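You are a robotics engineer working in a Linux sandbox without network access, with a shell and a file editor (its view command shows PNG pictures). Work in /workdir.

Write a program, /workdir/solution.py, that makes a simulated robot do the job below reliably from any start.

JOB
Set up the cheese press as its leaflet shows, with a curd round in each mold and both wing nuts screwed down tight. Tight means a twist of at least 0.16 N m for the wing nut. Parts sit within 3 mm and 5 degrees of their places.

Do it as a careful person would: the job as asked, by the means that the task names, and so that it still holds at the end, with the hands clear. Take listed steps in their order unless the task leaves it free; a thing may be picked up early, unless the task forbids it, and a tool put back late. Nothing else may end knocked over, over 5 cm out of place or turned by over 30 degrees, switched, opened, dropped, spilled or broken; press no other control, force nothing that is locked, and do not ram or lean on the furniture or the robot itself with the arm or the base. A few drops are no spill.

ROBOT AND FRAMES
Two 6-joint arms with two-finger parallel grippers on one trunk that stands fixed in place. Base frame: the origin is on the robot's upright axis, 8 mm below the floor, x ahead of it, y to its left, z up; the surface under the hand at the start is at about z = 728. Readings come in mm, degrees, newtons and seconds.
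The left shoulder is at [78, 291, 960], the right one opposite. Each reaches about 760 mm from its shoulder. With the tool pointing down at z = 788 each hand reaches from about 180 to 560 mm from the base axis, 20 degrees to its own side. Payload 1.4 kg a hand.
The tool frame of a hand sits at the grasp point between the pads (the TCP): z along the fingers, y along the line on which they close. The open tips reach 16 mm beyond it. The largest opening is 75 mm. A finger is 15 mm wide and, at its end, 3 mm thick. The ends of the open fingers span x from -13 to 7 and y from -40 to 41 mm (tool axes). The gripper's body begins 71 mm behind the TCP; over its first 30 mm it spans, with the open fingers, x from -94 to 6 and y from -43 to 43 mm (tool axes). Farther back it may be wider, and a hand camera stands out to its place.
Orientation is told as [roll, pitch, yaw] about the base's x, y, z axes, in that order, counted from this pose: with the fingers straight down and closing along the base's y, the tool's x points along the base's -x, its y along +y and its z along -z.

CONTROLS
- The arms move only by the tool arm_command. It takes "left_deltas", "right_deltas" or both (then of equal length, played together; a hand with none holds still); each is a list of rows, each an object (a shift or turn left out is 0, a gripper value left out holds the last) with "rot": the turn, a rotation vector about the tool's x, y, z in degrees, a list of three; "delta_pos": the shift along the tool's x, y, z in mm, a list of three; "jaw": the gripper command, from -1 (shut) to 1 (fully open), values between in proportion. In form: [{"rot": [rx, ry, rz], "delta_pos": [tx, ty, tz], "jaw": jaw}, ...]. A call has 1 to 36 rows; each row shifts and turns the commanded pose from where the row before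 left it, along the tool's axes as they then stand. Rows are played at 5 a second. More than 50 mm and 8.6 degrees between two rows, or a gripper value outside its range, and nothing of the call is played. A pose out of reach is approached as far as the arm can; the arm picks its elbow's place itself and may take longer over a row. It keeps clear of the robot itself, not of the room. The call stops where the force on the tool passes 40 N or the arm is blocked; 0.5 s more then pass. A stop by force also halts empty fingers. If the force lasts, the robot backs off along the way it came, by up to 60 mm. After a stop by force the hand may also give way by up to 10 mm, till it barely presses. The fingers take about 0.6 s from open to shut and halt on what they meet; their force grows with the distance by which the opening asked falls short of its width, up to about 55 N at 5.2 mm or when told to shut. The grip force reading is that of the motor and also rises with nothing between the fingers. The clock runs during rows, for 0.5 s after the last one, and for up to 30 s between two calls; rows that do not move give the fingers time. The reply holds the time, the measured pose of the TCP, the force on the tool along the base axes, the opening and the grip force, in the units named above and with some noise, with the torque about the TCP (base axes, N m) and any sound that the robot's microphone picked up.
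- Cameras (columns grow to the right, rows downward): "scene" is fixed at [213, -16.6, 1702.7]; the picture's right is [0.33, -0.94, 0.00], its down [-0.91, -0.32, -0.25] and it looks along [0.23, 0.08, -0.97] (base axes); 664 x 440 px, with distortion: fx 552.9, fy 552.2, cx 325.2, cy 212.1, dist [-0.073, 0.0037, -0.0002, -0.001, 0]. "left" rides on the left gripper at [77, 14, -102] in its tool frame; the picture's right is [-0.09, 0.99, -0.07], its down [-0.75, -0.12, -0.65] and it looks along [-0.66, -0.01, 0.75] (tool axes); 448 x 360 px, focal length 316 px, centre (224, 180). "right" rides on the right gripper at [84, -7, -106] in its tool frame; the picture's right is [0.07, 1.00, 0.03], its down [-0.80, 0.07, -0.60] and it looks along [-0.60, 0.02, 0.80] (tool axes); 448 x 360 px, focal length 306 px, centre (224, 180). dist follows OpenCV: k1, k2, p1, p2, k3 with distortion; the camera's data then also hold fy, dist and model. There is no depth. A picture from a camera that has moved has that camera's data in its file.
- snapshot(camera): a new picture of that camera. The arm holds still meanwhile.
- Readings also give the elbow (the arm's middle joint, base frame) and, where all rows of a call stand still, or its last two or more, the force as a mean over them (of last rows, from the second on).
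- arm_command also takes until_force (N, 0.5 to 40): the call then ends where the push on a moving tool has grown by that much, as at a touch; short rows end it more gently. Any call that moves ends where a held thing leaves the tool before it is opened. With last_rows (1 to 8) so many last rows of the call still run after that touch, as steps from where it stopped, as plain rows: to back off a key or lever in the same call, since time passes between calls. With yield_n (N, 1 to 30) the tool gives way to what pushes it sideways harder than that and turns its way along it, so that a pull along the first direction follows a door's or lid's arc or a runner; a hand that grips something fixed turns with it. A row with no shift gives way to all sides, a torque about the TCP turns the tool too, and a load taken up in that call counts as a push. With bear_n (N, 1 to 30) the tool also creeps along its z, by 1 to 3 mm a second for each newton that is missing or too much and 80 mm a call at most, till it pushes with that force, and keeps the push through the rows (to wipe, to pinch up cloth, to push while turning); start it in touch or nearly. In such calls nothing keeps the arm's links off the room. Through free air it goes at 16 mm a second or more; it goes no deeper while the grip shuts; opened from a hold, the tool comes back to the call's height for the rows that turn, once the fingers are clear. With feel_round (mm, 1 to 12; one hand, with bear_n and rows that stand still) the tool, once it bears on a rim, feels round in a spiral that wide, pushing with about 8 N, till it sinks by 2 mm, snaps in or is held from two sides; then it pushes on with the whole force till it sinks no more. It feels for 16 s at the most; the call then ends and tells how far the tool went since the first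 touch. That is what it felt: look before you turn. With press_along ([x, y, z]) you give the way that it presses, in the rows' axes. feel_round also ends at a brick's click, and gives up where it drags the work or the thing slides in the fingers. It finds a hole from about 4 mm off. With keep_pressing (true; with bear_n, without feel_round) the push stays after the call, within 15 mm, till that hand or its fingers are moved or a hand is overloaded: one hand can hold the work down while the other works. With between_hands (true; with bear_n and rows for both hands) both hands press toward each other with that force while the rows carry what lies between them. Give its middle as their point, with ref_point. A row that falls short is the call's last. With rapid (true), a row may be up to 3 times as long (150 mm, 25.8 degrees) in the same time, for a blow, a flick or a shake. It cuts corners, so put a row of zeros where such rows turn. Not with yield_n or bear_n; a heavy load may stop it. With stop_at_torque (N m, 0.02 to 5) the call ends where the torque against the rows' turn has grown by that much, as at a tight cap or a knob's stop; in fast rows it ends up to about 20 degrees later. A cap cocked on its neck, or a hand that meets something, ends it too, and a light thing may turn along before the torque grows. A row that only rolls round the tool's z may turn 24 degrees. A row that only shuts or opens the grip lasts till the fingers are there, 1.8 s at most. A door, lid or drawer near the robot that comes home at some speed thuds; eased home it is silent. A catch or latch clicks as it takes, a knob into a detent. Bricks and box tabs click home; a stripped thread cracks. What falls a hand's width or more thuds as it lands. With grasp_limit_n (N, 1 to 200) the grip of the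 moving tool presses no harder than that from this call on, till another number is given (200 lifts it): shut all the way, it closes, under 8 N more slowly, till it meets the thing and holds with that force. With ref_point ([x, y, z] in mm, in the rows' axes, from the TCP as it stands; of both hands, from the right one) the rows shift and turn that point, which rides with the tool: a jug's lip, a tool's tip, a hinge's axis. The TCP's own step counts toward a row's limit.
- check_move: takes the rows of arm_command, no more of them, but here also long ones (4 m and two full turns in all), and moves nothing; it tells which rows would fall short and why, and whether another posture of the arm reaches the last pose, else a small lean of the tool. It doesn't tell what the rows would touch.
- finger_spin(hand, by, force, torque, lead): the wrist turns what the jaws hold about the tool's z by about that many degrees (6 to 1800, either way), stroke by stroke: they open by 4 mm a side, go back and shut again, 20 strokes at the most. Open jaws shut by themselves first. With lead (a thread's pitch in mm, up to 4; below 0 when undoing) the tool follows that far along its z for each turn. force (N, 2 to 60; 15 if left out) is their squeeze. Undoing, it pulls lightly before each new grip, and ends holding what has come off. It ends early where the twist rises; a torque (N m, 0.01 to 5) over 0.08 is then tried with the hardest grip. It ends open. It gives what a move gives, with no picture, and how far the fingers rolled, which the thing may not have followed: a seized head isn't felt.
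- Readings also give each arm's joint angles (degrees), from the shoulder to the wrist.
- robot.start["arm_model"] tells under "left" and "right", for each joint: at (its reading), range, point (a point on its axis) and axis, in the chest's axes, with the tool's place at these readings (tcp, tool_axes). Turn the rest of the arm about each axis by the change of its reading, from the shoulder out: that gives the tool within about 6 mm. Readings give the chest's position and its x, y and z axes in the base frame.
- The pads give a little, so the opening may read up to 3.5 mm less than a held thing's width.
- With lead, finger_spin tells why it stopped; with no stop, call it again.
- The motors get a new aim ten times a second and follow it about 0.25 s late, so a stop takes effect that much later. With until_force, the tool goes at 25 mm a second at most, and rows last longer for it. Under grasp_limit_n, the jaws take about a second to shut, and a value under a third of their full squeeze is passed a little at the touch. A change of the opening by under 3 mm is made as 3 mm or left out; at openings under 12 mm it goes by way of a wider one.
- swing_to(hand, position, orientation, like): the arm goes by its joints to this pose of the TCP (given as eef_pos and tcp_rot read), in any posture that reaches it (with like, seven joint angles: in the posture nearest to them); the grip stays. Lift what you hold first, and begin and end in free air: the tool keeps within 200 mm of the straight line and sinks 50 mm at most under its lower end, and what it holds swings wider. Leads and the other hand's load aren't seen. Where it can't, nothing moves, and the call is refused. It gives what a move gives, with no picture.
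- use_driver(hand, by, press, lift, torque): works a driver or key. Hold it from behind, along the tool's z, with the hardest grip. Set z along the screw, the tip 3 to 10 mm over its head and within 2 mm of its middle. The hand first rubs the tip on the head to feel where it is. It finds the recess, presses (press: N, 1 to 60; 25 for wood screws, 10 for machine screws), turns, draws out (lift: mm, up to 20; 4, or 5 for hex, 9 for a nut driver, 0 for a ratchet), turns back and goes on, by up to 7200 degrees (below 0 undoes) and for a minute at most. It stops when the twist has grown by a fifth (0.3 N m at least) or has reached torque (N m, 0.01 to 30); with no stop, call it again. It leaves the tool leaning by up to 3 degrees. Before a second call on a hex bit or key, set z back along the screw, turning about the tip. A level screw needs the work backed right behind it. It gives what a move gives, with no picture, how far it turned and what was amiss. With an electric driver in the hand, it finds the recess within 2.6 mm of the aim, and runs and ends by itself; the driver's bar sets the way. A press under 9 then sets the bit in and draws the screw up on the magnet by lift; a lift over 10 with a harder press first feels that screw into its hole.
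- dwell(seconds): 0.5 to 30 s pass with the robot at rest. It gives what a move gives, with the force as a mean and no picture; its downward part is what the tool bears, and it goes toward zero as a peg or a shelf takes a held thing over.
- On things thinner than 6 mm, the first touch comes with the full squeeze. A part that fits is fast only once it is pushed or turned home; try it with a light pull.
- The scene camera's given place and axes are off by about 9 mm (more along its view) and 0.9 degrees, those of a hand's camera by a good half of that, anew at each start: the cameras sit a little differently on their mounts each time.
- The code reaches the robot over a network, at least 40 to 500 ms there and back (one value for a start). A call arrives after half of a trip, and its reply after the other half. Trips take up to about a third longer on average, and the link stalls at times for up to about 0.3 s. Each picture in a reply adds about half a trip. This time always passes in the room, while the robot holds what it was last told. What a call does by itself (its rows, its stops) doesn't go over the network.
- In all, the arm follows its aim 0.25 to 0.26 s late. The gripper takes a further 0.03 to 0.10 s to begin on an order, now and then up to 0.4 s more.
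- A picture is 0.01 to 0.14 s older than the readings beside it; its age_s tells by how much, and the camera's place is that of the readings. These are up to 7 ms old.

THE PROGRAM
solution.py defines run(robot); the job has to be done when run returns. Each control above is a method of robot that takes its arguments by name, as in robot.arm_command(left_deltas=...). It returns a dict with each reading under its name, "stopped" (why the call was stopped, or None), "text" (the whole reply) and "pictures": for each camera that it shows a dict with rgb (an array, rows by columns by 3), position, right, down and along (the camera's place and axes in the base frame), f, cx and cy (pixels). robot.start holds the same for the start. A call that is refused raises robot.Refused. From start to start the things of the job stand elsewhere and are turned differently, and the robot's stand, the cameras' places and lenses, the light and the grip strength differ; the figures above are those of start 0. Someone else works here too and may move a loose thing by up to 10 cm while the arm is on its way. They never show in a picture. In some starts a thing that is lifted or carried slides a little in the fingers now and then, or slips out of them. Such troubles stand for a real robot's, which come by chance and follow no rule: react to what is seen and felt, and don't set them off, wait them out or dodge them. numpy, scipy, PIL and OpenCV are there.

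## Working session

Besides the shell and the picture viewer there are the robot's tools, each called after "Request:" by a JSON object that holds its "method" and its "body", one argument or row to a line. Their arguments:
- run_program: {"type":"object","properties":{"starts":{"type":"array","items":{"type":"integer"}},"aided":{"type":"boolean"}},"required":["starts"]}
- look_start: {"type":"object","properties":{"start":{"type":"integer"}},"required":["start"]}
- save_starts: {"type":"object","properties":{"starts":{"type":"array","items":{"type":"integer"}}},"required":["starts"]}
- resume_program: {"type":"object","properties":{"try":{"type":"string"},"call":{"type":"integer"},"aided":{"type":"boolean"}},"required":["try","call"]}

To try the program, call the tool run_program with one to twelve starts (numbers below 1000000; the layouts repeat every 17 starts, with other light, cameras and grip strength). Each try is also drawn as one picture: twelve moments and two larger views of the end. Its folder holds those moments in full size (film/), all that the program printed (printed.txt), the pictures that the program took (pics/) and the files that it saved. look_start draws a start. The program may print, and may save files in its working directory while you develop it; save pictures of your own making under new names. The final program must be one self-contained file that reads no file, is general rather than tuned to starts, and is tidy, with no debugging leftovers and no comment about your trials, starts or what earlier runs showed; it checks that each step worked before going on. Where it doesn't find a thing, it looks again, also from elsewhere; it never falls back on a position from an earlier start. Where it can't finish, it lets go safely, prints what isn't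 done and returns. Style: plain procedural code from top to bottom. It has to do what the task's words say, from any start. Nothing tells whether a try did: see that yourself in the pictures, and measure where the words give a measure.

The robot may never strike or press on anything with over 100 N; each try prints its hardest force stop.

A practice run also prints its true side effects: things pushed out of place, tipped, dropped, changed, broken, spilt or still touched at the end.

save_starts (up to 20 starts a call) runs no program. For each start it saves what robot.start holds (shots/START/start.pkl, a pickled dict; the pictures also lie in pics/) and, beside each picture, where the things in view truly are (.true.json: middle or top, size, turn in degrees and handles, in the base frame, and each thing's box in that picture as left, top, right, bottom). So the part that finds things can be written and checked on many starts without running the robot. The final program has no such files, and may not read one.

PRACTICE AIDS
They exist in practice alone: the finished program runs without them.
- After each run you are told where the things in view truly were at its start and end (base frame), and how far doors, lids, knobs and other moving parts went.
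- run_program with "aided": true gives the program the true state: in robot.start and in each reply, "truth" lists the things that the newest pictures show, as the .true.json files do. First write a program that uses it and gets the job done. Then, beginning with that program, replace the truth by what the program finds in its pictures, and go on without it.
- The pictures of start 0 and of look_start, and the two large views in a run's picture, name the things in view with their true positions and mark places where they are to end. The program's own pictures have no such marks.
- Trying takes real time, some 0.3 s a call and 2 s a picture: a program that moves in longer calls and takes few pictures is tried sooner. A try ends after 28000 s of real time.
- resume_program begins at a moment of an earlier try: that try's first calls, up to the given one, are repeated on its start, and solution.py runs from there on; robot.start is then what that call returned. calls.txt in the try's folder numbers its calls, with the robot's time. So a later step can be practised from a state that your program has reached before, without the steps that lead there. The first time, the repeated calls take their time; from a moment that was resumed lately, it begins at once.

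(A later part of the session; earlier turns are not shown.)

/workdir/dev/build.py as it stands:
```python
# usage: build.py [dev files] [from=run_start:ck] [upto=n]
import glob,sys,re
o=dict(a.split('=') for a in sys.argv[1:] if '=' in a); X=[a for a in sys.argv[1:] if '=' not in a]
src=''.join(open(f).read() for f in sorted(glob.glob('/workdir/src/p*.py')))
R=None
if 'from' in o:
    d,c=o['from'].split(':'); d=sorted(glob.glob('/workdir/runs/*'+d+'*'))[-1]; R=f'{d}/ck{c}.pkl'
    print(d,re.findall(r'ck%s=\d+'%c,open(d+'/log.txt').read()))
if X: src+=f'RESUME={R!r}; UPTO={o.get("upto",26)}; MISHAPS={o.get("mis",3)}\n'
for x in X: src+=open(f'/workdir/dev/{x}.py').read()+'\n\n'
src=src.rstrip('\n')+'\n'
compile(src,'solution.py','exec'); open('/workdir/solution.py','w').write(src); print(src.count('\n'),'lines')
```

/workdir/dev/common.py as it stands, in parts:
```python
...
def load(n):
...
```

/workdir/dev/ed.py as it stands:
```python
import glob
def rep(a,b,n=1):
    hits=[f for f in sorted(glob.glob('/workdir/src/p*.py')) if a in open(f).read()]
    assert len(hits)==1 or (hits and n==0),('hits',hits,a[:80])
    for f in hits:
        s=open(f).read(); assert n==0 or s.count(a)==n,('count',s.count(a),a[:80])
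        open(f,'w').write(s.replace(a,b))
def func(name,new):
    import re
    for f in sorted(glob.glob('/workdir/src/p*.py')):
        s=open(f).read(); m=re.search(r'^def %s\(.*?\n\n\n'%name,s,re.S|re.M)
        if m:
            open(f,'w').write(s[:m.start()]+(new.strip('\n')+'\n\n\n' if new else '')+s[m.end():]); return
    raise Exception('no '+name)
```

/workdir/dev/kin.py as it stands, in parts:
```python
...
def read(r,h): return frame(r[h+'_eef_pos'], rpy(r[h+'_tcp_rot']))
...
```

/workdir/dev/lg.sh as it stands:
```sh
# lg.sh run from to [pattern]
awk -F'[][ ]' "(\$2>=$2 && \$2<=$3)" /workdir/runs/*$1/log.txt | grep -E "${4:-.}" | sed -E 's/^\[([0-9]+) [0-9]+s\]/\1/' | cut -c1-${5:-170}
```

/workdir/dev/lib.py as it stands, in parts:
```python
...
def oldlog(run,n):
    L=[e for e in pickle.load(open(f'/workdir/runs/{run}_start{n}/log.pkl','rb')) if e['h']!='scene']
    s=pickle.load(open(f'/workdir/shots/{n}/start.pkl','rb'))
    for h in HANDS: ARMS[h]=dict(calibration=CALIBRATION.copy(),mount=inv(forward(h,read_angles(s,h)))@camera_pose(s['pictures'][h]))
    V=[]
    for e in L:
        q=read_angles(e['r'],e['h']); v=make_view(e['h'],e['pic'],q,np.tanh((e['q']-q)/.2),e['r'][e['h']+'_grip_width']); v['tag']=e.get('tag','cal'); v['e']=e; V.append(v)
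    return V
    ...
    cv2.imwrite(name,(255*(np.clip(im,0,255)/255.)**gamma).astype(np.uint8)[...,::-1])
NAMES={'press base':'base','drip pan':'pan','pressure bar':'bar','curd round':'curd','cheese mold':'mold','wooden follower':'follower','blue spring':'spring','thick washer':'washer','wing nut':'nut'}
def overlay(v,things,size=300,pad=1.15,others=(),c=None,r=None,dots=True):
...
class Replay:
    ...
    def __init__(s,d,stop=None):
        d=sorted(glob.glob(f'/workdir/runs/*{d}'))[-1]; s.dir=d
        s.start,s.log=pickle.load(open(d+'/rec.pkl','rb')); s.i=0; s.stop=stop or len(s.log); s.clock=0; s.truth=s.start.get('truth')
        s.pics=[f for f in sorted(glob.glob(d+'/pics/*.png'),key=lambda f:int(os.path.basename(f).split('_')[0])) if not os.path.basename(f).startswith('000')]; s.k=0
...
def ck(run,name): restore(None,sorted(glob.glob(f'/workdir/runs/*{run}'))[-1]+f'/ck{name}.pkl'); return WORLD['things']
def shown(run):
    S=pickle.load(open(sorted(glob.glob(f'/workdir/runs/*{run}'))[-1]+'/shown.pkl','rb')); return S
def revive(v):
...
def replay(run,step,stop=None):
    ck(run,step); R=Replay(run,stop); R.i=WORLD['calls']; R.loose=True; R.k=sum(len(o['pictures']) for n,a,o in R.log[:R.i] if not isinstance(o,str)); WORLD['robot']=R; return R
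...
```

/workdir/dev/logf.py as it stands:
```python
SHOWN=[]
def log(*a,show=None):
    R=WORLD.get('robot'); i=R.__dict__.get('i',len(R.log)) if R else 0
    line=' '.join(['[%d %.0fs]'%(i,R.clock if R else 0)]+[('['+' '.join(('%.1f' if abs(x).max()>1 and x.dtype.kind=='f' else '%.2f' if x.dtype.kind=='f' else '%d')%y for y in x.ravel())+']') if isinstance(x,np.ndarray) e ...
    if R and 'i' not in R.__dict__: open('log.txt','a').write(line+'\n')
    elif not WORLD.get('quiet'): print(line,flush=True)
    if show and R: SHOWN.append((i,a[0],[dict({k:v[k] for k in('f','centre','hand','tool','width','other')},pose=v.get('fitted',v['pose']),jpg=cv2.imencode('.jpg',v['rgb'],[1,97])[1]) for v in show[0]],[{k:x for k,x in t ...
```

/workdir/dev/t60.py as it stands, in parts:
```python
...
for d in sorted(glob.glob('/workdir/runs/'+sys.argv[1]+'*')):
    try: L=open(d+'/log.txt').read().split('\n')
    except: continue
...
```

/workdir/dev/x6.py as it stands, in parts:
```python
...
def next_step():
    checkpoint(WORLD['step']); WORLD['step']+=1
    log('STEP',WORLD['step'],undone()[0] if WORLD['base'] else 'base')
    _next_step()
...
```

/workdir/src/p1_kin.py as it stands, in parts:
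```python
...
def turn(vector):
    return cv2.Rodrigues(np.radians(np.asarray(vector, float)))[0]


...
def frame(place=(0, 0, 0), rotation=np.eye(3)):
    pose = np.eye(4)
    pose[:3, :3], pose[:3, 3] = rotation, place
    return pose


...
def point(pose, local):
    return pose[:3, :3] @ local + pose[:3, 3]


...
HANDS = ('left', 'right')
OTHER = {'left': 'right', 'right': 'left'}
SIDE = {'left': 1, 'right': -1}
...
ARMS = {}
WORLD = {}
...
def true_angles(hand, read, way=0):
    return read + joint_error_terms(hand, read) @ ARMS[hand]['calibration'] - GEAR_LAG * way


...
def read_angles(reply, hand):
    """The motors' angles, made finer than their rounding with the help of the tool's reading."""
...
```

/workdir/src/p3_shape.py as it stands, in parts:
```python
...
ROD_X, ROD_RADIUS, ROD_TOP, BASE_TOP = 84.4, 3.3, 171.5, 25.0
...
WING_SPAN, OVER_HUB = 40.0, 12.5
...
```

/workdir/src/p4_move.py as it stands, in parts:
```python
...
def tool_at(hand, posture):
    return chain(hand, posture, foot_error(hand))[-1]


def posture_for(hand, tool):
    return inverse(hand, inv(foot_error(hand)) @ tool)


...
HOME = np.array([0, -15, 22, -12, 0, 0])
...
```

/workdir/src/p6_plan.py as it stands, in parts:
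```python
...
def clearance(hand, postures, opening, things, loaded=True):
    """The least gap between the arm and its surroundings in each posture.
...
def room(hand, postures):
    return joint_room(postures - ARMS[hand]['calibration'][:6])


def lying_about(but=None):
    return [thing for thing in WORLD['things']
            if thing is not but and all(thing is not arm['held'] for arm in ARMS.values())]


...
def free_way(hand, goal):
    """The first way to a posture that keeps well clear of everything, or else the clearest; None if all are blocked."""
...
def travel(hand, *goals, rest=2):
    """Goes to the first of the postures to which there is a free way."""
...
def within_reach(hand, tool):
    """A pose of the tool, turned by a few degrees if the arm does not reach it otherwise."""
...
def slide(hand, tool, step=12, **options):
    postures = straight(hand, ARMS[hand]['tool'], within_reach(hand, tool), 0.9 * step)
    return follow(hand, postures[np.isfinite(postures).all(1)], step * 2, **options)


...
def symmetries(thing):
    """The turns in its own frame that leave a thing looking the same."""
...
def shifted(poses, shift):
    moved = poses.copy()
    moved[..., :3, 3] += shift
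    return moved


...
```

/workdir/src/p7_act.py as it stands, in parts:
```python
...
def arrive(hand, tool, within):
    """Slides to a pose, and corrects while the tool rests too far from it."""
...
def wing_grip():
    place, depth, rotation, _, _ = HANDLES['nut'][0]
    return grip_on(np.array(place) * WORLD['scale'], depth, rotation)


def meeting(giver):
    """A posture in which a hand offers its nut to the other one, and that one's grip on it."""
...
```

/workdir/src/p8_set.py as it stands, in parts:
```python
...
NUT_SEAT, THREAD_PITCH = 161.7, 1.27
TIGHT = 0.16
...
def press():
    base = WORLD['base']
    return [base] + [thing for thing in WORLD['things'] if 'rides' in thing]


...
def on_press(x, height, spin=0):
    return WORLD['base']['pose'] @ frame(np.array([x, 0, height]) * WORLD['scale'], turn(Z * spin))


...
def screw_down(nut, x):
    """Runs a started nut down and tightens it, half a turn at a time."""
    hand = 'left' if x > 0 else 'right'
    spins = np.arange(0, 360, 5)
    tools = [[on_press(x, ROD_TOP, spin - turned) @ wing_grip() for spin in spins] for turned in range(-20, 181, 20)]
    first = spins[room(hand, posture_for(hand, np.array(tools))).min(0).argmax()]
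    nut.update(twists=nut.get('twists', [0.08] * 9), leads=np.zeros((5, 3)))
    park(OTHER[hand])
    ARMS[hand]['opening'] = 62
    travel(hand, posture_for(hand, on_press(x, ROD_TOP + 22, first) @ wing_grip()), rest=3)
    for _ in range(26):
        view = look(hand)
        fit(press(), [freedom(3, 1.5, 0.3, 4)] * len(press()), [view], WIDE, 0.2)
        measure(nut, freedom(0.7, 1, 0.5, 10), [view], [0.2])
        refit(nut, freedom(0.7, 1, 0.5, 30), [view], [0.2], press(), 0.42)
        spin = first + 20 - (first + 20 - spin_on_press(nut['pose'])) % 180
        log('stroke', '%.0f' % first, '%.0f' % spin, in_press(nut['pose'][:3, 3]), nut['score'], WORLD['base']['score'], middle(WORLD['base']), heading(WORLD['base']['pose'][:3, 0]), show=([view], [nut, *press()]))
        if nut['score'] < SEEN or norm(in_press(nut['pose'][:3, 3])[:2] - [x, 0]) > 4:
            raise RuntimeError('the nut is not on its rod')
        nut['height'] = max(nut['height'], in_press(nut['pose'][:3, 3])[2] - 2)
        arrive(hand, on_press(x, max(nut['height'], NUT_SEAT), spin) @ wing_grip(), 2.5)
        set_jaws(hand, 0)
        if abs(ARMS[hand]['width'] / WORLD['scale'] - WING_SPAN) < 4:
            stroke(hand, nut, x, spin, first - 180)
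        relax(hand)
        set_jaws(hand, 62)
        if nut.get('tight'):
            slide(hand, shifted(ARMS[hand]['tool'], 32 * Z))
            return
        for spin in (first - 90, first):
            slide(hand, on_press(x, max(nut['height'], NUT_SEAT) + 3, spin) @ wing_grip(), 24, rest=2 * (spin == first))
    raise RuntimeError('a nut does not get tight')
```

```bash
cd /workdir/dev; cat > t61.py <<'E'
from lib import *
import re
np.set_printoptions(precision=1,suppress=True,linewidth=200)
VERB='v' in sys.argv
for d in sorted(glob.glob('/workdir/runs/'+sys.argv[1]+'*')):
    if not os.path.exists(d+'/rec.pkl'): continue
    L=open(d+'/log.txt').read()
    if 'stroke' not in L: continue
    start,LOG=pickle.load(open(d+'/rec.pkl','rb')); SH=[s for s in pickle.load(open(d+'/shown.pkl','rb')) if s[1]=='stroke']
    A,W=pickle.load(open(d+'/ck%s.pkl'%re.findall(r'ck(\d+)=',L)[-1],'rb')); ARMS.update(A); WORLD.update(W)
    tw=[int(m) for m in re.findall(r'\[(\d+) \d+s\] twist',L)]
    rows={'left':[],'right':[]}
    for s,nx in zip(SH,[q[0] for q in SH[1:]]+[1e9]):
        h=s[2][0]['hand']; base=s[3][1]; nut=s[3][0]
        idx=[i for i in tw if s[0]<i<nx and i<s[0]+60]
        if len(idx)<4: continue
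        idx=[idx[0]-1]+idx
        Q=np.array([read_angles(LOG[i-1][2],h) for i in idx]); way=np.tanh(np.vstack([Q[1]*0,np.diff(Q,axis=0)])/.3)
        T=np.array([tool_at(h,true_angles(h,q,w)) for q,w in zip(Q,way)])@inv(wing_grip())
        if abs(Q[0,5]-Q[-1,5])<130: continue
        M=np.concatenate([np.tile(np.eye(2),(len(T),1,1)),-T[:,:2,:2]],2).reshape(-1,4); p=T[:,:2,3].ravel()
        x=np.linalg.lstsq(M,p,rcond=None)[0]; res=np.sqrt(((M@x-p)**2).sum()/(len(p)-4))
        vis=point(base['pose'],np.array([SIDE[h]*ROD_X,0,165])*WORLD['scale'])
        tr=[t for t in LOG[s[0]-1][2].get('truth') or [] if t['name']=='wing nut']
        tr=min(tr,key=lambda t:norm(t['centre']-vis))['centre'] if tr else [np.nan]*3
        R0=T[0,:2,:2]
        rows[h].append(np.r_[(x[:2]-vis[:2])@R0,(x[:2]-nut['pose'][:2,3])@R0,x[2:],res,(x[:2]-tr[:2])@R0,(vis[:2]-tr[:2])@R0,vis[2]-tr[2],(T[0,:2,3]-vis[:2])@R0])
        if VERB: print(h[0],s[0],rows[h][-1])
    for h in HANDS:
        r=np.array(rows[h])
        if len(r)>4: print(d[-12:].replace('_start',':'),h[0],'c-vis',r[:,:2].mean(0),r[:,:2].std(0),'c-nut',r[:,2:4].mean(0),r[:,2:4].std(0),'e',r[:,4:6].mean(0),'res %.2f'%r[:,6].mean(),'sd c',np.nanstd(r[:,7:9],0),'vis',np.nanstd(r[:,9:11],0),'m0',r[:,12:].mean(0))
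E
python t61.py '03[2-6]' | sed 's/  */ /g'; python t61.py 036_start169 v | sed 's/  */ /g'
```

```text
032:136 l c-vis [ 0.4 -1.3] [0.2 0.5] c-nut [-1.4 0.1] [0.3 0.5] e [-1.3 -1.9] res 0.87 sd c [0.8 0.5] vis [0.9 0.6] m0 [1.2 0.5]
032:136 r c-vis [-0. -1.3] [0.2 0.3] c-nut [-0.2 0.3] [0.3 0.3] e [ 0.2 -1.7] res 0.72 sd c [0.4 0.5] vis [0.4 0.4] m0 [-0.2 0.7]
032:138 l c-vis [-1.1 -0.6] [0.4 0.2] c-nut [-0.5 -0.3] [0.3 0.2] e [-0.3 -1.2] res 0.35 sd c [0.4 0.4] vis [0.5 0.4] m0 [-0.9 0.9]
032:138 r c-vis [-1.3 -1.1] [0.3 0.3] c-nut [ 0.5 -0.5] [0.3 0.3] e [ 0.5 -1.2] res 0.40 sd c [0.4 0.4] vis [0.4 0.4] m0 [-1.7 0.5]
032:141 l c-vis [0.2 0.3] [0.2 0.3] c-nut [-0.2 0.9] [0.2 0.3] e [-0.2 0. ] res 0.39 sd c [0.3 0.4] vis [0.4 0.2] m0 [0.4 0.7]
032:141 r c-vis [0.3 0.2] [0.3 0.3] c-nut [-0.2 0.5] [0.5 0.2] e [ 0.1 -0.8] res 0.36 sd c [0.5 0.3] vis [0.6 0.4] m0 [0.2 1.1]
032:144 l c-vis [0.4 0.8] [0.4 0.5] c-nut [-0.1 0.4] [0.3 0.7] e [0.1 0.5] res 0.37 sd c [0.4 1.4] vis [0.4 1.7] m0 [0.4 0.8]
032:144 r c-vis [-0.5 -0.2] [0.4 0.3] c-nut [-0.3 0.5] [0.3 0.3] e [-0.3 -0.8] res 0.46 sd c [0.6 0.2] vis [0.9 0.2] m0 [-0.5 1. ]
033:147 l c-vis [-0.4 0.9] [0.4 0.8] c-nut [0.2 0.7] [0.3 0.8] e [0.2 0.4] res 0.49 sd c [0.4 0.9] vis [0.5 0.3] m0 [-0.7 1. ]
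033:147 r c-vis [-0.1 0.3] [0.3 0.4] c-nut [-0.4 0.4] [0.3 0.4] e [-0.2 0.5] res 0.51 sd c [0.5 1.1] vis [0.4 1.2] m0 [0.2 0.2]
033:150 l c-vis [-0.2 -0.3] [0.4 0.2] c-nut [0. 0.1] [0.3 0.3] e [-0.2 -0.1] res 0.63 sd c [0.5 0.3] vis [0.8 0.3] m0 [-0.2 0.2]
033:150 r c-vis [-1.4 -0.4] [0.5 0.3] c-nut [-0.1 1.3] [0.5 0.4] e [ 0.1 -0.3] res 0.63 sd c [0.5 0.6] vis [0.6 0.5] m0 [-1.9 0.5]
033:152 l c-vis [ 0.1 -0.5] [0.3 0.5] c-nut [-0.5 -0.2] [0.4 0.3] e [-0.3 -0.5] res 0.47 sd c [0.5 0.5] vis [0.5 0.8] m0 [ 0.7 -0. ]
033:152 r c-vis [ 0.3 -0.1] [0.3 0.3] c-nut [-0.3 -0.1] [0.4 0.1] e [-0.3 -0.4] res 0.57 sd c [0.4 0.4] vis [0.4 0.4] m0 [0.5 0.7]
034:148 l c-vis [-0.4 0.1] [0.3 0.3] c-nut [0.1 0. ] [0.2 0.3] e [ 0.2 -0.1] res 0.43 sd c [0.7 0.4] vis [0.6 0.2] m0 [-0.9 0.8]
034:148 r c-vis [0.1 0.1] [0.4 0.2] c-nut [-0.2 0.5] [0.3 0.4] e [-0. -0.5] res 0.46 sd c [0.4 0.3] vis [0.3 0.2] m0 [-0. 0.8]
034:149 l c-vis [0.1 1.9] [0.7 0.9] c-nut [-0.5 1.1] [0.7 0.6] e [-0.6 1.2] res 0.82 sd c [0.7 0.8] vis [0.5 0.5] m0 [0.9 0.6]
034:149 r c-vis [-0.2 0. ] [0.4 0.3] c-nut [0.1 0.5] [0.3 0.5] e [0. 0.] res 0.42 sd c [0.3 0.4] vis [0.4 0.3] m0 [-0.5 0.2]
034:151 l c-vis [-0.2 -0.3] [0.1 0.4] c-nut [-1. 0.8] [0.4 0.3] e [-0.6 -1.3] res 0.42 sd c [0.4 0.5] vis [0.5 0.3] m0 [0.6 1.2]
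034:151 r c-vis [ 0.1 -0.1] [0.2 0.1] c-nut [-0.4 0.3] [0.2 0.2] e [-0.2 -0.5] res 0.48 sd c [0.4 0.4] vis [0.2 0.4] m0 [0.1 1.1]
035:139 l c-vis [-0.4 -0.7] [0.3 0.3] c-nut [-0.1 -0.1] [0.2 0.2] e [ 0.1 -1. ] res 0.57 sd c [0.4 0.6] vis [0.7 0.6] m0 [-0.2 0.7]
035:139 r c-vis [-0.1 0.3] [0.3 0.3] c-nut [-0.3 1. ] [0.3 0.3] e [-0.5 -0.1] res 0.46 sd c [0.3 0.2] vis [0.4 0.2] m0 [0.1 0.8]
035:140 l c-vis [-0.1 -0.5] [0.4 0.5] c-nut [-0.9 0.4] [0.2 0.2] e [ 0.1 -0.8] res 0.36 sd c [0.3 0.8] vis [0.3 1.1] m0 [0. 0.6]
035:140 r c-vis [-0.5 0.8] [0.7 0.5] c-nut [-0.9 1.3] [0.6 0.5] e [-0.2 -0.4] res 0.44 sd c [0.8 0.8] vis [0.5 0.3] m0 [-0.1 1.4]
035:145 l c-vis [0.4 0.3] [0.2 0.3] c-nut [0.8 0.1] [0.2 0.4] e [0.3 0.4] res 0.52 sd c [0.4 0.3] vis [0.3 0.3] m0 [0.1 0.9]
035:145 r c-vis [ 0.1 -0.1] [0.3 0.2] c-nut [-0.6 1.2] [0.3 0.2] e [-0.3 -0.5] res 0.63 sd c [0.4 0.2] vis [0.4 0.3] m0 [0.2 0.7]
035:160 l c-vis [-0. 1.5] [0.4 0.9] c-nut [-0.3 0.8] [0.4 0.8] e [0.1 1. ] res 0.48 sd c [0.4 0.5] vis [0.4 1.1] m0 [-0. 0.8]
035:160 r c-vis [0.2 0.1] [0.3 0.2] c-nut [-0.6 0.6] [0.2 0.4] e [-0.5 -0.5] res 0.50 sd c [0.3 0.2] vis [0.4 0.2] m0 [0.5 0.9]
036:163 l c-vis [ 0. -0.4] [0.3 0.3] c-nut [-0.1 -0.2] [0.3 0.3] e [-0.2 0.2] res 0.66 sd c [0.3 0.5] vis [0.2 0.4] m0 [-0.3 -0.2]
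036:163 r c-vis [-0.2 0.1] [0.2 0.2] c-nut [-0.2 0.6] [0.3 0.2] e [-0.2 -0.1] res 0.34 sd c [0.3 0.4] vis [0.3 0.4] m0 [-0.2 0.7]
036:164 l c-vis [-0.2 0.5] [0.2 0.6] c-nut [0.3 0.5] [0.3 0.6] e [0.4 0.4] res 0.52 sd c [0.4 0.7] vis [0.4 0.4] m0 [-0.8 0.2]
036:164 r c-vis [0.2 0.1] [0.4 0.4] c-nut [-0.1 0.2] [0.4 0.4] e [0.2 0.1] res 0.58 sd c [0.4 0.7] vis [0.4 0.4] m0 [-0.4 0.4]
036:167 l c-vis [-0.5 -0.2] [0.2 0.2] c-nut [-0.1 0.5] [0.2 0.2] e [-0.2 -0.8] res 0.48 sd c [0.2 0.5] vis [0.3 0.7] m0 [-0.4 0.8]
036:167 r c-vis [-0.2 0.1] [0.2 0.3] c-nut [-0.4 0.1] [0.2 0.3] e [ 0.1 -0.3] res 0.46 sd c [0.3 0.2] vis [0.2 0.3] m0 [-0.4 1.1]
036:169 l c-vis [0.2 0.3] [0.4 0.6] c-nut [-0.8 -0.1] [0.6 0.6] e [-0.2 0.1] res 0.44 sd c [0.4 0.4] vis [0.7 0.7] m0 [0.8 0.6]
036:169 r c-vis [ 0.8 -1.1] [0.5 0.5] c-nut [-0.7 -0.5] [0.5 0.5] e [-0.9 -2.1] res 0.80 sd c [0.5 0.9] vis [0.4 1. ] m0 [1.7 0.4]
l 1052 [ 0.3 -0.9 -1.7 -1.6 -1.3 -0.1 0.6 -1.4 -4.1 -1.8 -3.3 -25. 1.8 -0.9]
l 1063 [ 0. 0.8 -2.2 -0.2 -0.4 0.7 0.4 -1.7 -4.3 -1.8 -5.2 -22.4 0.4 0.1]
l 1074 [ 0.7 1. -0.8 0.6 -0.5 0.1 0.4 -1.1 -3.8 -1.8 -4.7 -19.8 1. 1.3]
l 1085 [ 0.6 0.1 -0.9 -0.1 -0.4 -0.1 0.4 -0.9 -5. -1.5 -5.2 -18.4 1.5 -0. ]
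l 1096 [ 0.1 0.4 -1.2 -0.2 -0. 0.1 0.5 -1.2 -5.1 -1.3 -5.5 -18.6 0.8 -0. ]
l 1107 [ 0.7 0.9 -0.7 0.5 -0.2 1. 0.4 -0.9 -5. -1.6 -5.9 -17.9 1.3 0.3]
l 1119 [ 0.2 0.7 -0.8 0.6 0. 0.8 0.3 -1.1 -4.5 -1.3 -5.2 -18.1 0. 0.2]
l 1131 [ 0.8 0.8 -0.6 0.3 -0.4 -0.1 0.4 -1.5 -4.8 -2.3 -5.6 -16.8 1.6 0.6]
l 1142 [ 0.7 0.6 -0.8 0.2 -0.1 0.4 0.6 -1.4 -5.4 -2.1 -6. -16. 1.7 0.6]
l 1157 [ -0.5 0. -0.2 -0.3 0.1 -0.4 0.5 -0.5 -5.1 0. -5.1 -16.3 -0.2 2. ]
l 1176 [ -0.4 0. 0. -0.5 0.3 0.2 0.5 -0.4 -5. -0. -5. -15.4 -0.6 1.5]
l 1195 [ 0. -0.4 -0.2 -0.6 0.1 0.2 0.4 -0.5 -4.9 -0.5 -4.5 -15.5 0.4 0.6]
l 1214 [ -0.2 -0.2 -0.3 -0.5 -0.1 -1.5 0.2 -0.8 -4.8 -0.6 -4.6 -14.6 0.5 1.4]
r 1315 [ 1.1 -1.4 -0.3 0. -0. -1.4 0.3 -4.8 2.7 -6. 4.1 -23.6 1.7 0.2]
r 1327 [ 0.8 -1.2 -0.7 -0.6 -0.6 -2.1 0.6 -6. 1. -6.9 2.2 -23.9 1.5 0.7]
r 1338 [ 1.3 -1.2 0.3 -1. -0.3 -2.2 0.8 -5.3 0.8 -6.6 2. -24.6 1.5 0.1]
r 1350 [ 0.7 -1.5 -0.5 -1. -0.6 -1.3 0.5 -6.1 0.1 -6.9 1.6 -23.8 1.4 0. ]
r 1361 [ -0.1 -1.8 -0.9 -1.3 -0.9 -3.2 1.2 -6.5 -0.1 -6.4 1.7 -23.6 1. 0.1]
r 1372 [ 0.6 -1.6 -0.5 -1.1 -0.9 -3. 1. -6.2 -0.1 -6.8 1.6 -23.3 2. -0.1]
r 1384 [ 1.8 -0.5 -0.3 -0.3 -1.1 -1.9 1.2 -5.8 0.5 -7.6 1.1 -23.5 2.6 0.3]
r 1395 [ 0.9 -0.6 -0.7 -0.3 -0.9 -1.8 0.8 -6.2 0.8 -7.1 1.4 -21.7 1.3 1.1]
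r 1407 [ 0.9 -1. -0.6 -0.1 -1.2 -2. 0.9 -6. -0.3 -6.9 0.7 -20. 2. 0.7]
r 1418 [ 0.8 -0.5 -0.4 0.1 -1.5 -0.5 1.1 -6.2 0.2 -7. 0.7 -20.1 2.3 -1.4]
r 1430 [ 0.6 -0.7 -1.6 -0.1 -1.4 -3. 0.7 -6.7 -0.3 -7.3 0.3 -19.4 1.8 1.8]
r 1445 [ 0.2 -1. -1.6 -0.4 -0.9 -1.6 0.6 -6.8 -0.5 -7. 0.5 -19.8 1.4 0.2]
r 1465 [ 1.2 -1.7 -1. -0.7 -1.4 -3. 0.8 -6.4 -1.4 -7.6 0.3 -18.6 2.3 1.3]
036:169 l c-vis [0.2 0.3] [0.4 0.6] c-nut [-0.8 -0.1] [0.6 0.6] e [-0.2 0.1] res 0.44 sd c [0.4 0.4] vis [0.7 0.7] m0 [0.8 0.6]
036:169 r c-vis [ 0.8 -1.1] [0.5 0.5] c-nut [-0.7 -0.5] [0.5 0.5] e [-0.9 -2.1] res 0.80 sd c [0.5 0.9] vis [0.4 1. ] m0 [1.7 0.4]
```

```bash
cd /workdir/dev; bash lg.sh 036_start169 146 165 '' 150; grep -n -B2 -A14 Traceback ../runs/036_start169/printed.txt | cut -c1-160 | head -40; cat rp.py | cut -c1-220
```

```text
146 moved washer [2.1 3.5 -0.5] [0.04 -0.07 0.01] [0.81 0.00] [91 0]
146 take nut [353.6 -102.7 739.4] tilt 89 left 51 -5.4 [-0.01 -0.10 -0.99] 
148 still nut [5.0 -6.9 -0.2] [0.62] 79 0.996
150 still nut [-2.7 -1.1 0.1] [0.61 0.52] 82 0.996
153 at [-0.2 2.2 1.5]
154 closed nut 11.40 12.35
157 grip nut [-0.36 0.15 0.03] [-0.2 1.2 1.5] [0.48] [26]
157 MISHAP the hands find no place to meet
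161 grip nut [0.20 0.39 0.01] [-0.2 -2.8 1.6] [0.54] [31]
161 MISHAP cannot convert float NaN to integer
1-Mishap at step 1: the hands find no place to meet.
2-Mishap at step 1: cannot convert float NaN to integer.
3:Traceback (most recent call last):
4-  File "solution.py", line 2357, in succeeds
5-    try: action(*a); return True
6-         ~~~~~~^^^^
7-  File "solution.py", line 2174, in put_away
8-    put_down(hand, thing['source'], thing['source'])
9-    ~~~~~~~~^^^^^^^^^^^^^^^^^^^^^^^^^^^^^^^^^^^^^^^^
10-  File "solution.py", line 1646, in put_down
11-    travel(hand, posture_for(hand, shifted(goal, 35 * Z) @ inv(arm['hold'])))
12-    ~~~~~~^^^^^^^^^^^^^^^^^^^^^^^^^^^^^^^^^^^^^^^^^^^^^^^^^^^^^^^^^^^^^^^^^^^
13-  File "solution.py", line 1188, in travel
14-    arm, way = ARMS[hand], next(filter(None, (free_way(hand, goal) for goal in goals)), None)
15-                           ~~~~^^^^^^^^^^^^^^^^^^^^^^^^^^^^^^^^^^^^^^^^^^^^^^^^^^^^^^^^^^^^^^
16-  File "solution.py", line 1188, in <genexpr>
17-    arm, way = ARMS[hand], next(filter(None, (free_way(hand, goal) for goal in goals)), None)
# rp.py run ck [stop]: replay one step with the current code
from lib import *
import lib,warnings,traceback; warnings.simplefilter('ignore')
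R=replay(sys.argv[1],sys.argv[2],int(sys.argv[3]) if len(sys.argv)>3 else None)
try: next_step()
except End: print('end')
except RuntimeError as e: print(e,[f.name for f in traceback.extract_tb(e.__traceback__)][2:])
```

```bash
cd /workdir/dev; cat > t62.py <<'E'
from lib import *
import lib,warnings,traceback; warnings.simplefilter('ignore')
R=replay('036_start169','0',157); WORLD['quiet']=1
try: next_step()
except End: print('end',R.i)
except RuntimeError as e: print(e,R.i)
a=ARMS['left']; print(inv(a['hold']),a['held']['source'],a['posture'],ARMS['right']['posture'],sep='\n')
for t in WORLD['things']: t['views']=[]
pickle.dump((ARMS,{k:x for k,x in WORLD.items() if k not in('robot','survey')}),open('cache/meet.pkl','wb'))
E
timeout 550 python t62.py
```

```text
the hands find no place to meet 157
[[ 0.98 -0.07 -0.21  3.6 ]
 [-0.2   0.1  -0.97 12.08]
 [ 0.09  0.99  0.08  4.68]
 [ 0.    0.    0.    1.  ]]
[[   0.16   -0.05    0.99  346.46]
 [   0.95   -0.26   -0.16 -109.1 ]
 [   0.27    0.96    0.01  739.18]
 [   0.      0.      0.      1.  ]]
[-55.96  63.36 -39.28 -25.24  -5.18 -46.64]
[-24.17 -21.96  23.97 -10.52  -0.27   0.1 ]
```

```bash
cd /workdir/dev; cat > t63.py <<'E'
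from lib import *
import lib,warnings,traceback; warnings.simplefilter('ignore')
A,W=pickle.load(open('cache/meet.pkl','rb')); ARMS.update(A); WORLD.update(W)
G=[]; _c=clearance
def c(*a):
    r=_c(*a); G.append(r); return r
lib.__dict__['clearance']=c
try: meeting('left')
except RuntimeError: pass
G=np.array(G).reshape(-1,4); print(len(G),G.max(0)); print(G[np.argsort(-G[:,2])[:6]])
a=ARMS['left']; print(a['width'],a['opening'])
for r in (0,8,30,35): p=posture_for('left',shifted(a['held']['source'],r*Z)@inv(a['hold'])); print(p,room('left',p))
E
python t63.py
```

```text
121 [44.   44.   11.19  5.16]
[[ 44.    23.14  11.19  -1.98]
 [ 44.    44.    -4.66   5.16]
 [ 44.    44.   -12.09 -12.69]
 [ 44.    44.   -12.24 -17.48]
 [ 44.    40.87 -15.13 -38.94]
 [ 20.65   2.49 -17.6  -31.01]]
11.4 0
[-59.56  78.65 -60.44 -18.3    4.76 -44.89] 2.947210814133321
[-59.54  78.3  -61.55 -16.84   4.76 -44.91] 2.3903540983277836
[-59.49  78.41 -66.76 -11.74   4.76 -44.97] -0.21202830012592244
[-59.47  78.87 -68.84 -10.12   4.76 -44.98] -1.2532801972764673
```

```bash
cd /workdir/dev; cat > e10.py <<'E'
from ed import *
func('meeting','''
def meeting_postures(giver, poses, spare):
    """Both arms' postures, at and short of each of a nut's poses that they reach, with the taker's grip."""
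    taker, arm, options = OTHER[giver], ARMS[giver], []
    for grip in symmetries(arm['held']) @ wing_grip():
        giving, taking = (posture_for(hand, poses[:, None] @ tool @ [frame(), frame(-45 * Z)])
                          for hand, tool in ((giver, inv(arm['hold'])), (taker, grip)))
        good = np.minimum(room(giver, giving), room(taker, taking)).min(1) > spare
        options += [(a, b, grip) for a, b in zip(giving[good], taking[good])]
    return sorted(options, key=lambda option: norm(np.array(option[:2]) - HOME))


def meeting(giver):
    """A posture in which a hand offers its nut to the other one, and that one's grip on it."""
    taker, arm = OTHER[giver], ARMS[giver]
    heights = WORLD['board']['pose'][2, 3] + [130, 200, 270]
    places = np.array([frame(place) for place in itertools.product(range(280, 461, 60), range(-120, 121, 60), heights)])
    for step, leans, spare in ((30, (20, 45, 70), 10), (15, range(10, 101, 15), 5)):
        turns = [frame(rotation=turn(Z * bearing) @ turn(Y * lean) @ turn(Z * spin))
                 for bearing in range(0, 360, step) for lean in leans for spin in range(0, 360, step)]
        for giving, taking, grip in meeting_postures(giver, (places[:, None] @ turns).reshape(-1, 4, 4), spare):
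            arm['ahead'] = [giving[0]]
            gaps = np.r_[clearance(giver, giving, 30, lying_about()), clearance(taker, taking, 60, lying_about())]
            arm['ahead'] = []
            if (gaps > [25, 25, 4, 20]).all():
                return giving[0], grip
    raise RuntimeError('the hands find no place to meet')
''')
E
python e10.py; cat > t63.py <<'E'
from lib import *
import lib,warnings,traceback,resource; warnings.simplefilter('ignore')
A,W=pickle.load(open('cache/meet.pkl','rb')); ARMS.update(A); WORLD.update(W)
G=[]; _c=clearance
def c(*a):
    r=_c(*a); G.append(r); return r if 'all' not in sys.argv else r-99
lib.__dict__['clearance']=c; t=time.time()
try: print(meeting('left')[0])
except RuntimeError: pass
G=np.array(G).reshape(-1,4); print(len(G),G.max(0),(G>[25,25,4,20]).all(1).sum(),time.time()-t,resource.getrusage(0).ru_maxrss/1e3)
E
python t63.py; python t63.py all
```

```text
[ -42.74   30.69   31.91 -118.21   -9.68 -113.65]
1168 [44.   44.   11.19 28.74] 1 7.584467649459839 470.284
2196 [44.   44.   11.19 35.72] 6 12.86583924293518 470.6
```

```bash
cd /workdir/dev; cat > e11.py <<'E'
from ed import *
func('meeting_postures','''
def meeting_postures(giver, turns, spare):
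    """Both arms' postures at and short of a nut so turned, wherever they reach it, with the taker's grip."""
    taker, arm, options = OTHER[giver], ARMS[giver], []
    heights = WORLD['board']['pose'][2, 3] + [130, 200, 270]
    for grip in symmetries(arm['held']) @ wing_grip():
        for place in itertools.product(range(280, 461, 60), range(-120, 121, 60), heights):
            giving, taking = (posture_for(hand, (frame(place) @ turns @ tool)[:, None] @ [frame(), frame(-45 * Z)])
                              for hand, tool in ((giver, inv(arm['hold'])), (taker, grip)))
            good = np.minimum(room(giver, giving), room(taker, taking)).min(1) > spare
            options += [(a, b, grip) for a, b in zip(giving[good], taking[good])]
    return sorted(options, key=lambda option: norm(np.array(option[:2]) - HOME))
''')
rep("""    heights = WORLD['board']['pose'][2, 3] + [130, 200, 270]
    places = np.array([frame(place) for place in itertools.product(range(280, 461, 60), range(-120, 121, 60), heights)])
""","")
rep("meeting_postures(giver, (places[:, None] @ turns).reshape(-1, 4, 4), spare)","meeting_postures(giver, np.array(turns), spare)")
rep("""    travel(hand, posture_for(hand, shifted(goal, 35 * Z) @ inv(arm['hold'])))
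""","""    travel(hand, posture_for(hand, within_reach(hand, shifted(goal, 35 * Z) @ inv(arm['hold']))))
""")
rep("""    arm, way = ARMS[hand], next(filter(None, (free_way(hand, goal) for goal in goals)), None)
""","""    ways = (free_way(hand, goal) for goal in goals if np.isfinite(goal).all())
    arm, way = ARMS[hand], next(filter(None, ways), None)
""")
func('stroke','''
def wing_tool(nut, height, spin):
    """The tool's pose on the wings of a nut that is on its rod."""
    return shifted(on_press(nut['place'][1], height, spin), (nut['seen'] + nut['felt']) * [1, 1, 0]) @ wing_grip()


def stroke(hand, nut, x, spin, last):
    """Turns the gripped nut clockwise, a step at a time, till the last spin or till it is tight.

    It is tight once several readings of the twist, less that of the idle nut, lie well over what is asked.
    The aim gives way to where the rod pushes the hand, so as not to rock the press.
    """
    arm, twists = ARMS[hand], nut['twists']
    while spin > last + 3 and not nut.get('tight'):
        rising = max(twists[-3:]) > np.median(twists) + TIGHT / 2
        step = min(5 if rising else 15 if nut['height'] < NUT_SEAT + 2.2 else 45, spin - last)
        spin, nut['height'] = spin - step, nut['height'] - THREAD_PITCH * step / 360
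        height = np.clip(nut['height'], NUT_SEAT, ROD_TOP - 4)
        nut['pose'], tool = on_press(x, height, spin), wing_tool(nut, height, spin)
        if slide(hand, tool, 18, free=False) or arm['width'] < 0.85 * WING_SPAN * WORLD['scale']:
            return
        nut['felt'] = np.clip(nut['felt'] + (arm['tool'] - tool)[:3, 3] * step / 600, -1.5, 1.5)
        twists.append(arm['torque'][2])
        log('twist', '%.0f' % spin, nut['height'], arm['torque'][2], arm['force'], (wing_grip() @ inv(tool) @ arm['tool'] @ inv(wing_grip()))[:3, 3], arm['width'], nut['felt'][:2])
        nut['tight'] = np.clip(twists[-6:] - np.median(twists) - TIGHT, 0, 0.1).sum() > 0.16
''')
rep("leads=np.zeros((5, 3)))","felt=np.zeros(3))")
rep("""        arrive(hand, on_press(x, max(nut['height'], NUT_SEAT), spin) @ wing_grip(), 2.5)
""","""        nut['seen'] = (nut['pose'] - on_press(x, nut['height']))[:3, 3]
        arrive(hand, wing_tool(nut, max(nut['height'], NUT_SEAT), spin), 2.5)
""")
rep("""            slide(hand, on_press(x, max(nut['height'], NUT_SEAT) + 3, spin) @ wing_grip(), 24, rest=2 * (spin == first))
""","""            slide(hand, wing_tool(nut, max(nut['height'], NUT_SEAT) + 3, spin), 24, rest=2 * (spin == first))
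""")
E
python e11.py; python t63.py; timeout 500 python dry.py 112 2>&1 | cut -c1-140 | tail -3; python final.py; for r in 036_start169 034_start149 032_start136 035_start160 033_start152; do grep -h 'ck[0-9]*=\|STEP' ../runs/$r/log.txt | tail -9 | tr '\n' ' ' | sed 's/\[[0-9]* [0-9]*s\]//g'; echo; done
```

```text
[ -42.74   30.69   31.91 -118.21   -9.68 -113.65]
1168 [44.   44.   11.19 28.74] 1 6.592560052871704 94.928
   spots nut right -2 [ 408. -228.] tipped 0
   nut [ 408.   -228.    738.53] tilt 0 right 10 -3.6 [ 0.  0. -1.] 
   cpu 34 s, motion 1490 s, undone 0
undefined set() long 0
2288 lines
 STEP 15 ('washer', -84.4)  ck15=1009  STEP 16 ('nut', 84.4)  ck16=1039  STEP 17 ('nut', 84.4)  ck17=1248  STEP 18 ('nut', -84.4)  ck18=1312  STEP 19 ('nut', -84.4) 
 ck14=695  STEP 15 ('nut', 84.4)  ck15=762  STEP 16 ('nut', 84.4)  ck16=969  STEP 17 ('nut', -84.4)  ck17=1003  STEP 18 ('nut', -84.4)  ck18=1180 
 ck15=723  STEP 16 ('nut', 84.4)  ck16=857  STEP 17 ('nut', -84.4)  ck17=950  STEP 18 ('nut', -84.4)  ck18=1002  STEP 19 ('nut', -84.4)  ck19=1159 
 ck13=593  STEP 14 ('nut', 84.4)  ck14=657  STEP 15 ('nut', 84.4)  ck15=855  STEP 16 ('nut', -84.4)  ck16=928  STEP 17 ('nut', -84.4)  ck17=1126 
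 ck16=1057  STEP 17 ('nut', -84.4)  ck17=1097  STEP 18 ('nut', -84.4)  ck18=1194  STEP 19 ('nut', -84.4)  ck19=1258  STEP 20 ('nut', -84.4)  ck20=1483 
```

```bash
cd /workdir/dev; python build.py logf ck x6 rec from=036_start169:18
```

```text
/workdir/runs/036_start169 ['ck18=1312']
2401 lines
```

Request:
{"method": "resume_program", "body": {
  "try": "036_start169",
  "call": 1312,
  "aided": true
}}

```text
start 169: the program ran to its end; ended at 2249 s after 0 calls; force stops 1, the hardest at 44 N; side effects: press nut on the floor; the hand isn't clear of press washer; picture: runs/037_start169/film.png
truly, at the start (base frame, mm): press base middle [536.0, 102.0, 824.0], turned -82.0 degrees; drip pan middle [403.0, 121.0, 750.0], turned 86.0 degrees; pressure bar middle [328.0, 103.0, 748.0], turned 85.0 degrees; curd round middle [345.0, 287.0, 757.0], turned -16.0 degrees; cheese mold middle [556.0, 294.0, 768.0], turned -39.0 degrees; wooden follower middle [454.0, 259.0, 759.0], turned -76.0 degrees; blue spring middle [602.0, 201.0, 752.0], turned -82.0 degrees; thick washer middle [464.0, 371.0, 743.0], turned 133.0 degrees; curd round middle [506.0, -170.0, 753.0], turned -73.0 degrees; cheese mold middle [628.0, -94.0, 768.0], turned -36.0 degrees; wooden follower middle [644.0, 137.0, 754.0], turned 119.0 degrees; blue spring middle [347.0, -18.0, 752.0], turned 36.0 degrees; thick washer middle [328.0, -98.0, 743.0], turned 108.0 degrees; wing nut middle [266.0, 233.0, 735.0], turned -50.0 degrees; wing nut middle [359.0, -101.0, 747.0], turned 78.0 degrees; blue work board middle [453.0, 119.0, 733.0], turned -89.0 degrees
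truly, at the end (base frame, mm): press base middle [331.0, -5.0, 824.0], turned -87.0 degrees; drip pan middle [331.0, -5.0, 776.0], turned 93.0 degrees; pressure bar middle [332.0, -4.0, 858.0], turned -87.0 degrees; curd round middle [326.0, 27.0, 791.0], turned -60.0 degrees; cheese mold middle [328.0, 28.0, 798.0], turned -171.0 degrees; wooden follower middle [328.0, 28.0, 829.0], turned -116.0 degrees; blue spring middle [336.0, -88.0, 879.0], turned 161.0 degrees; thick washer middle [327.0, 78.0, 895.0], turned 68.0 degrees; curd round middle [330.0, -39.0, 791.0], turned -118.0 degrees; cheese mold middle [332.0, -38.0, 798.0], turned -106.0 degrees; wooden follower middle [331.0, -39.0, 829.0], turned 99.0 degrees; blue spring middle [327.0, 79.0, 879.0], turned 68.0 degrees; thick washer middle [336.0, -89.0, 895.0], turned -142.0 degrees; wing nut middle [-30.0, 167.0, 18.0], turned 117.0 degrees; wing nut middle [327.0, 78.0, 910.0], turned 8.0 degrees; napkin middle [371.0, -267.0, 750.0], its own corners [[413.0, -202.0, 732.0], [290.0, -191.0, 732.0], [293.0, -347.0, 732.0], [447.0, -332.0, 732.0]], 26% lying open
Traceback (most recent call last):
  File "solution.py", line 2398, in run
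    try: _run(R)
         ~~~~^^^
  File "solution.py", line 2308, in run
    begin(robot)
    ~~~~~^^^^^^^
  File "solution.py", line 783, in begin
    mount=inv(forward(hand, angles)) @ camera_pose(robot.start['pictures'][hand]))
                                                   ~~~~~~~~~~~~~~~~~~~~~~~^^^^^^
KeyError: 'left'
real 0 s, robot 0 s
```

```bash
cd /workdir/dev; python build.py logf ck x6 rec; cp -r ../src ../src_038
```

```text
2401 lines
```

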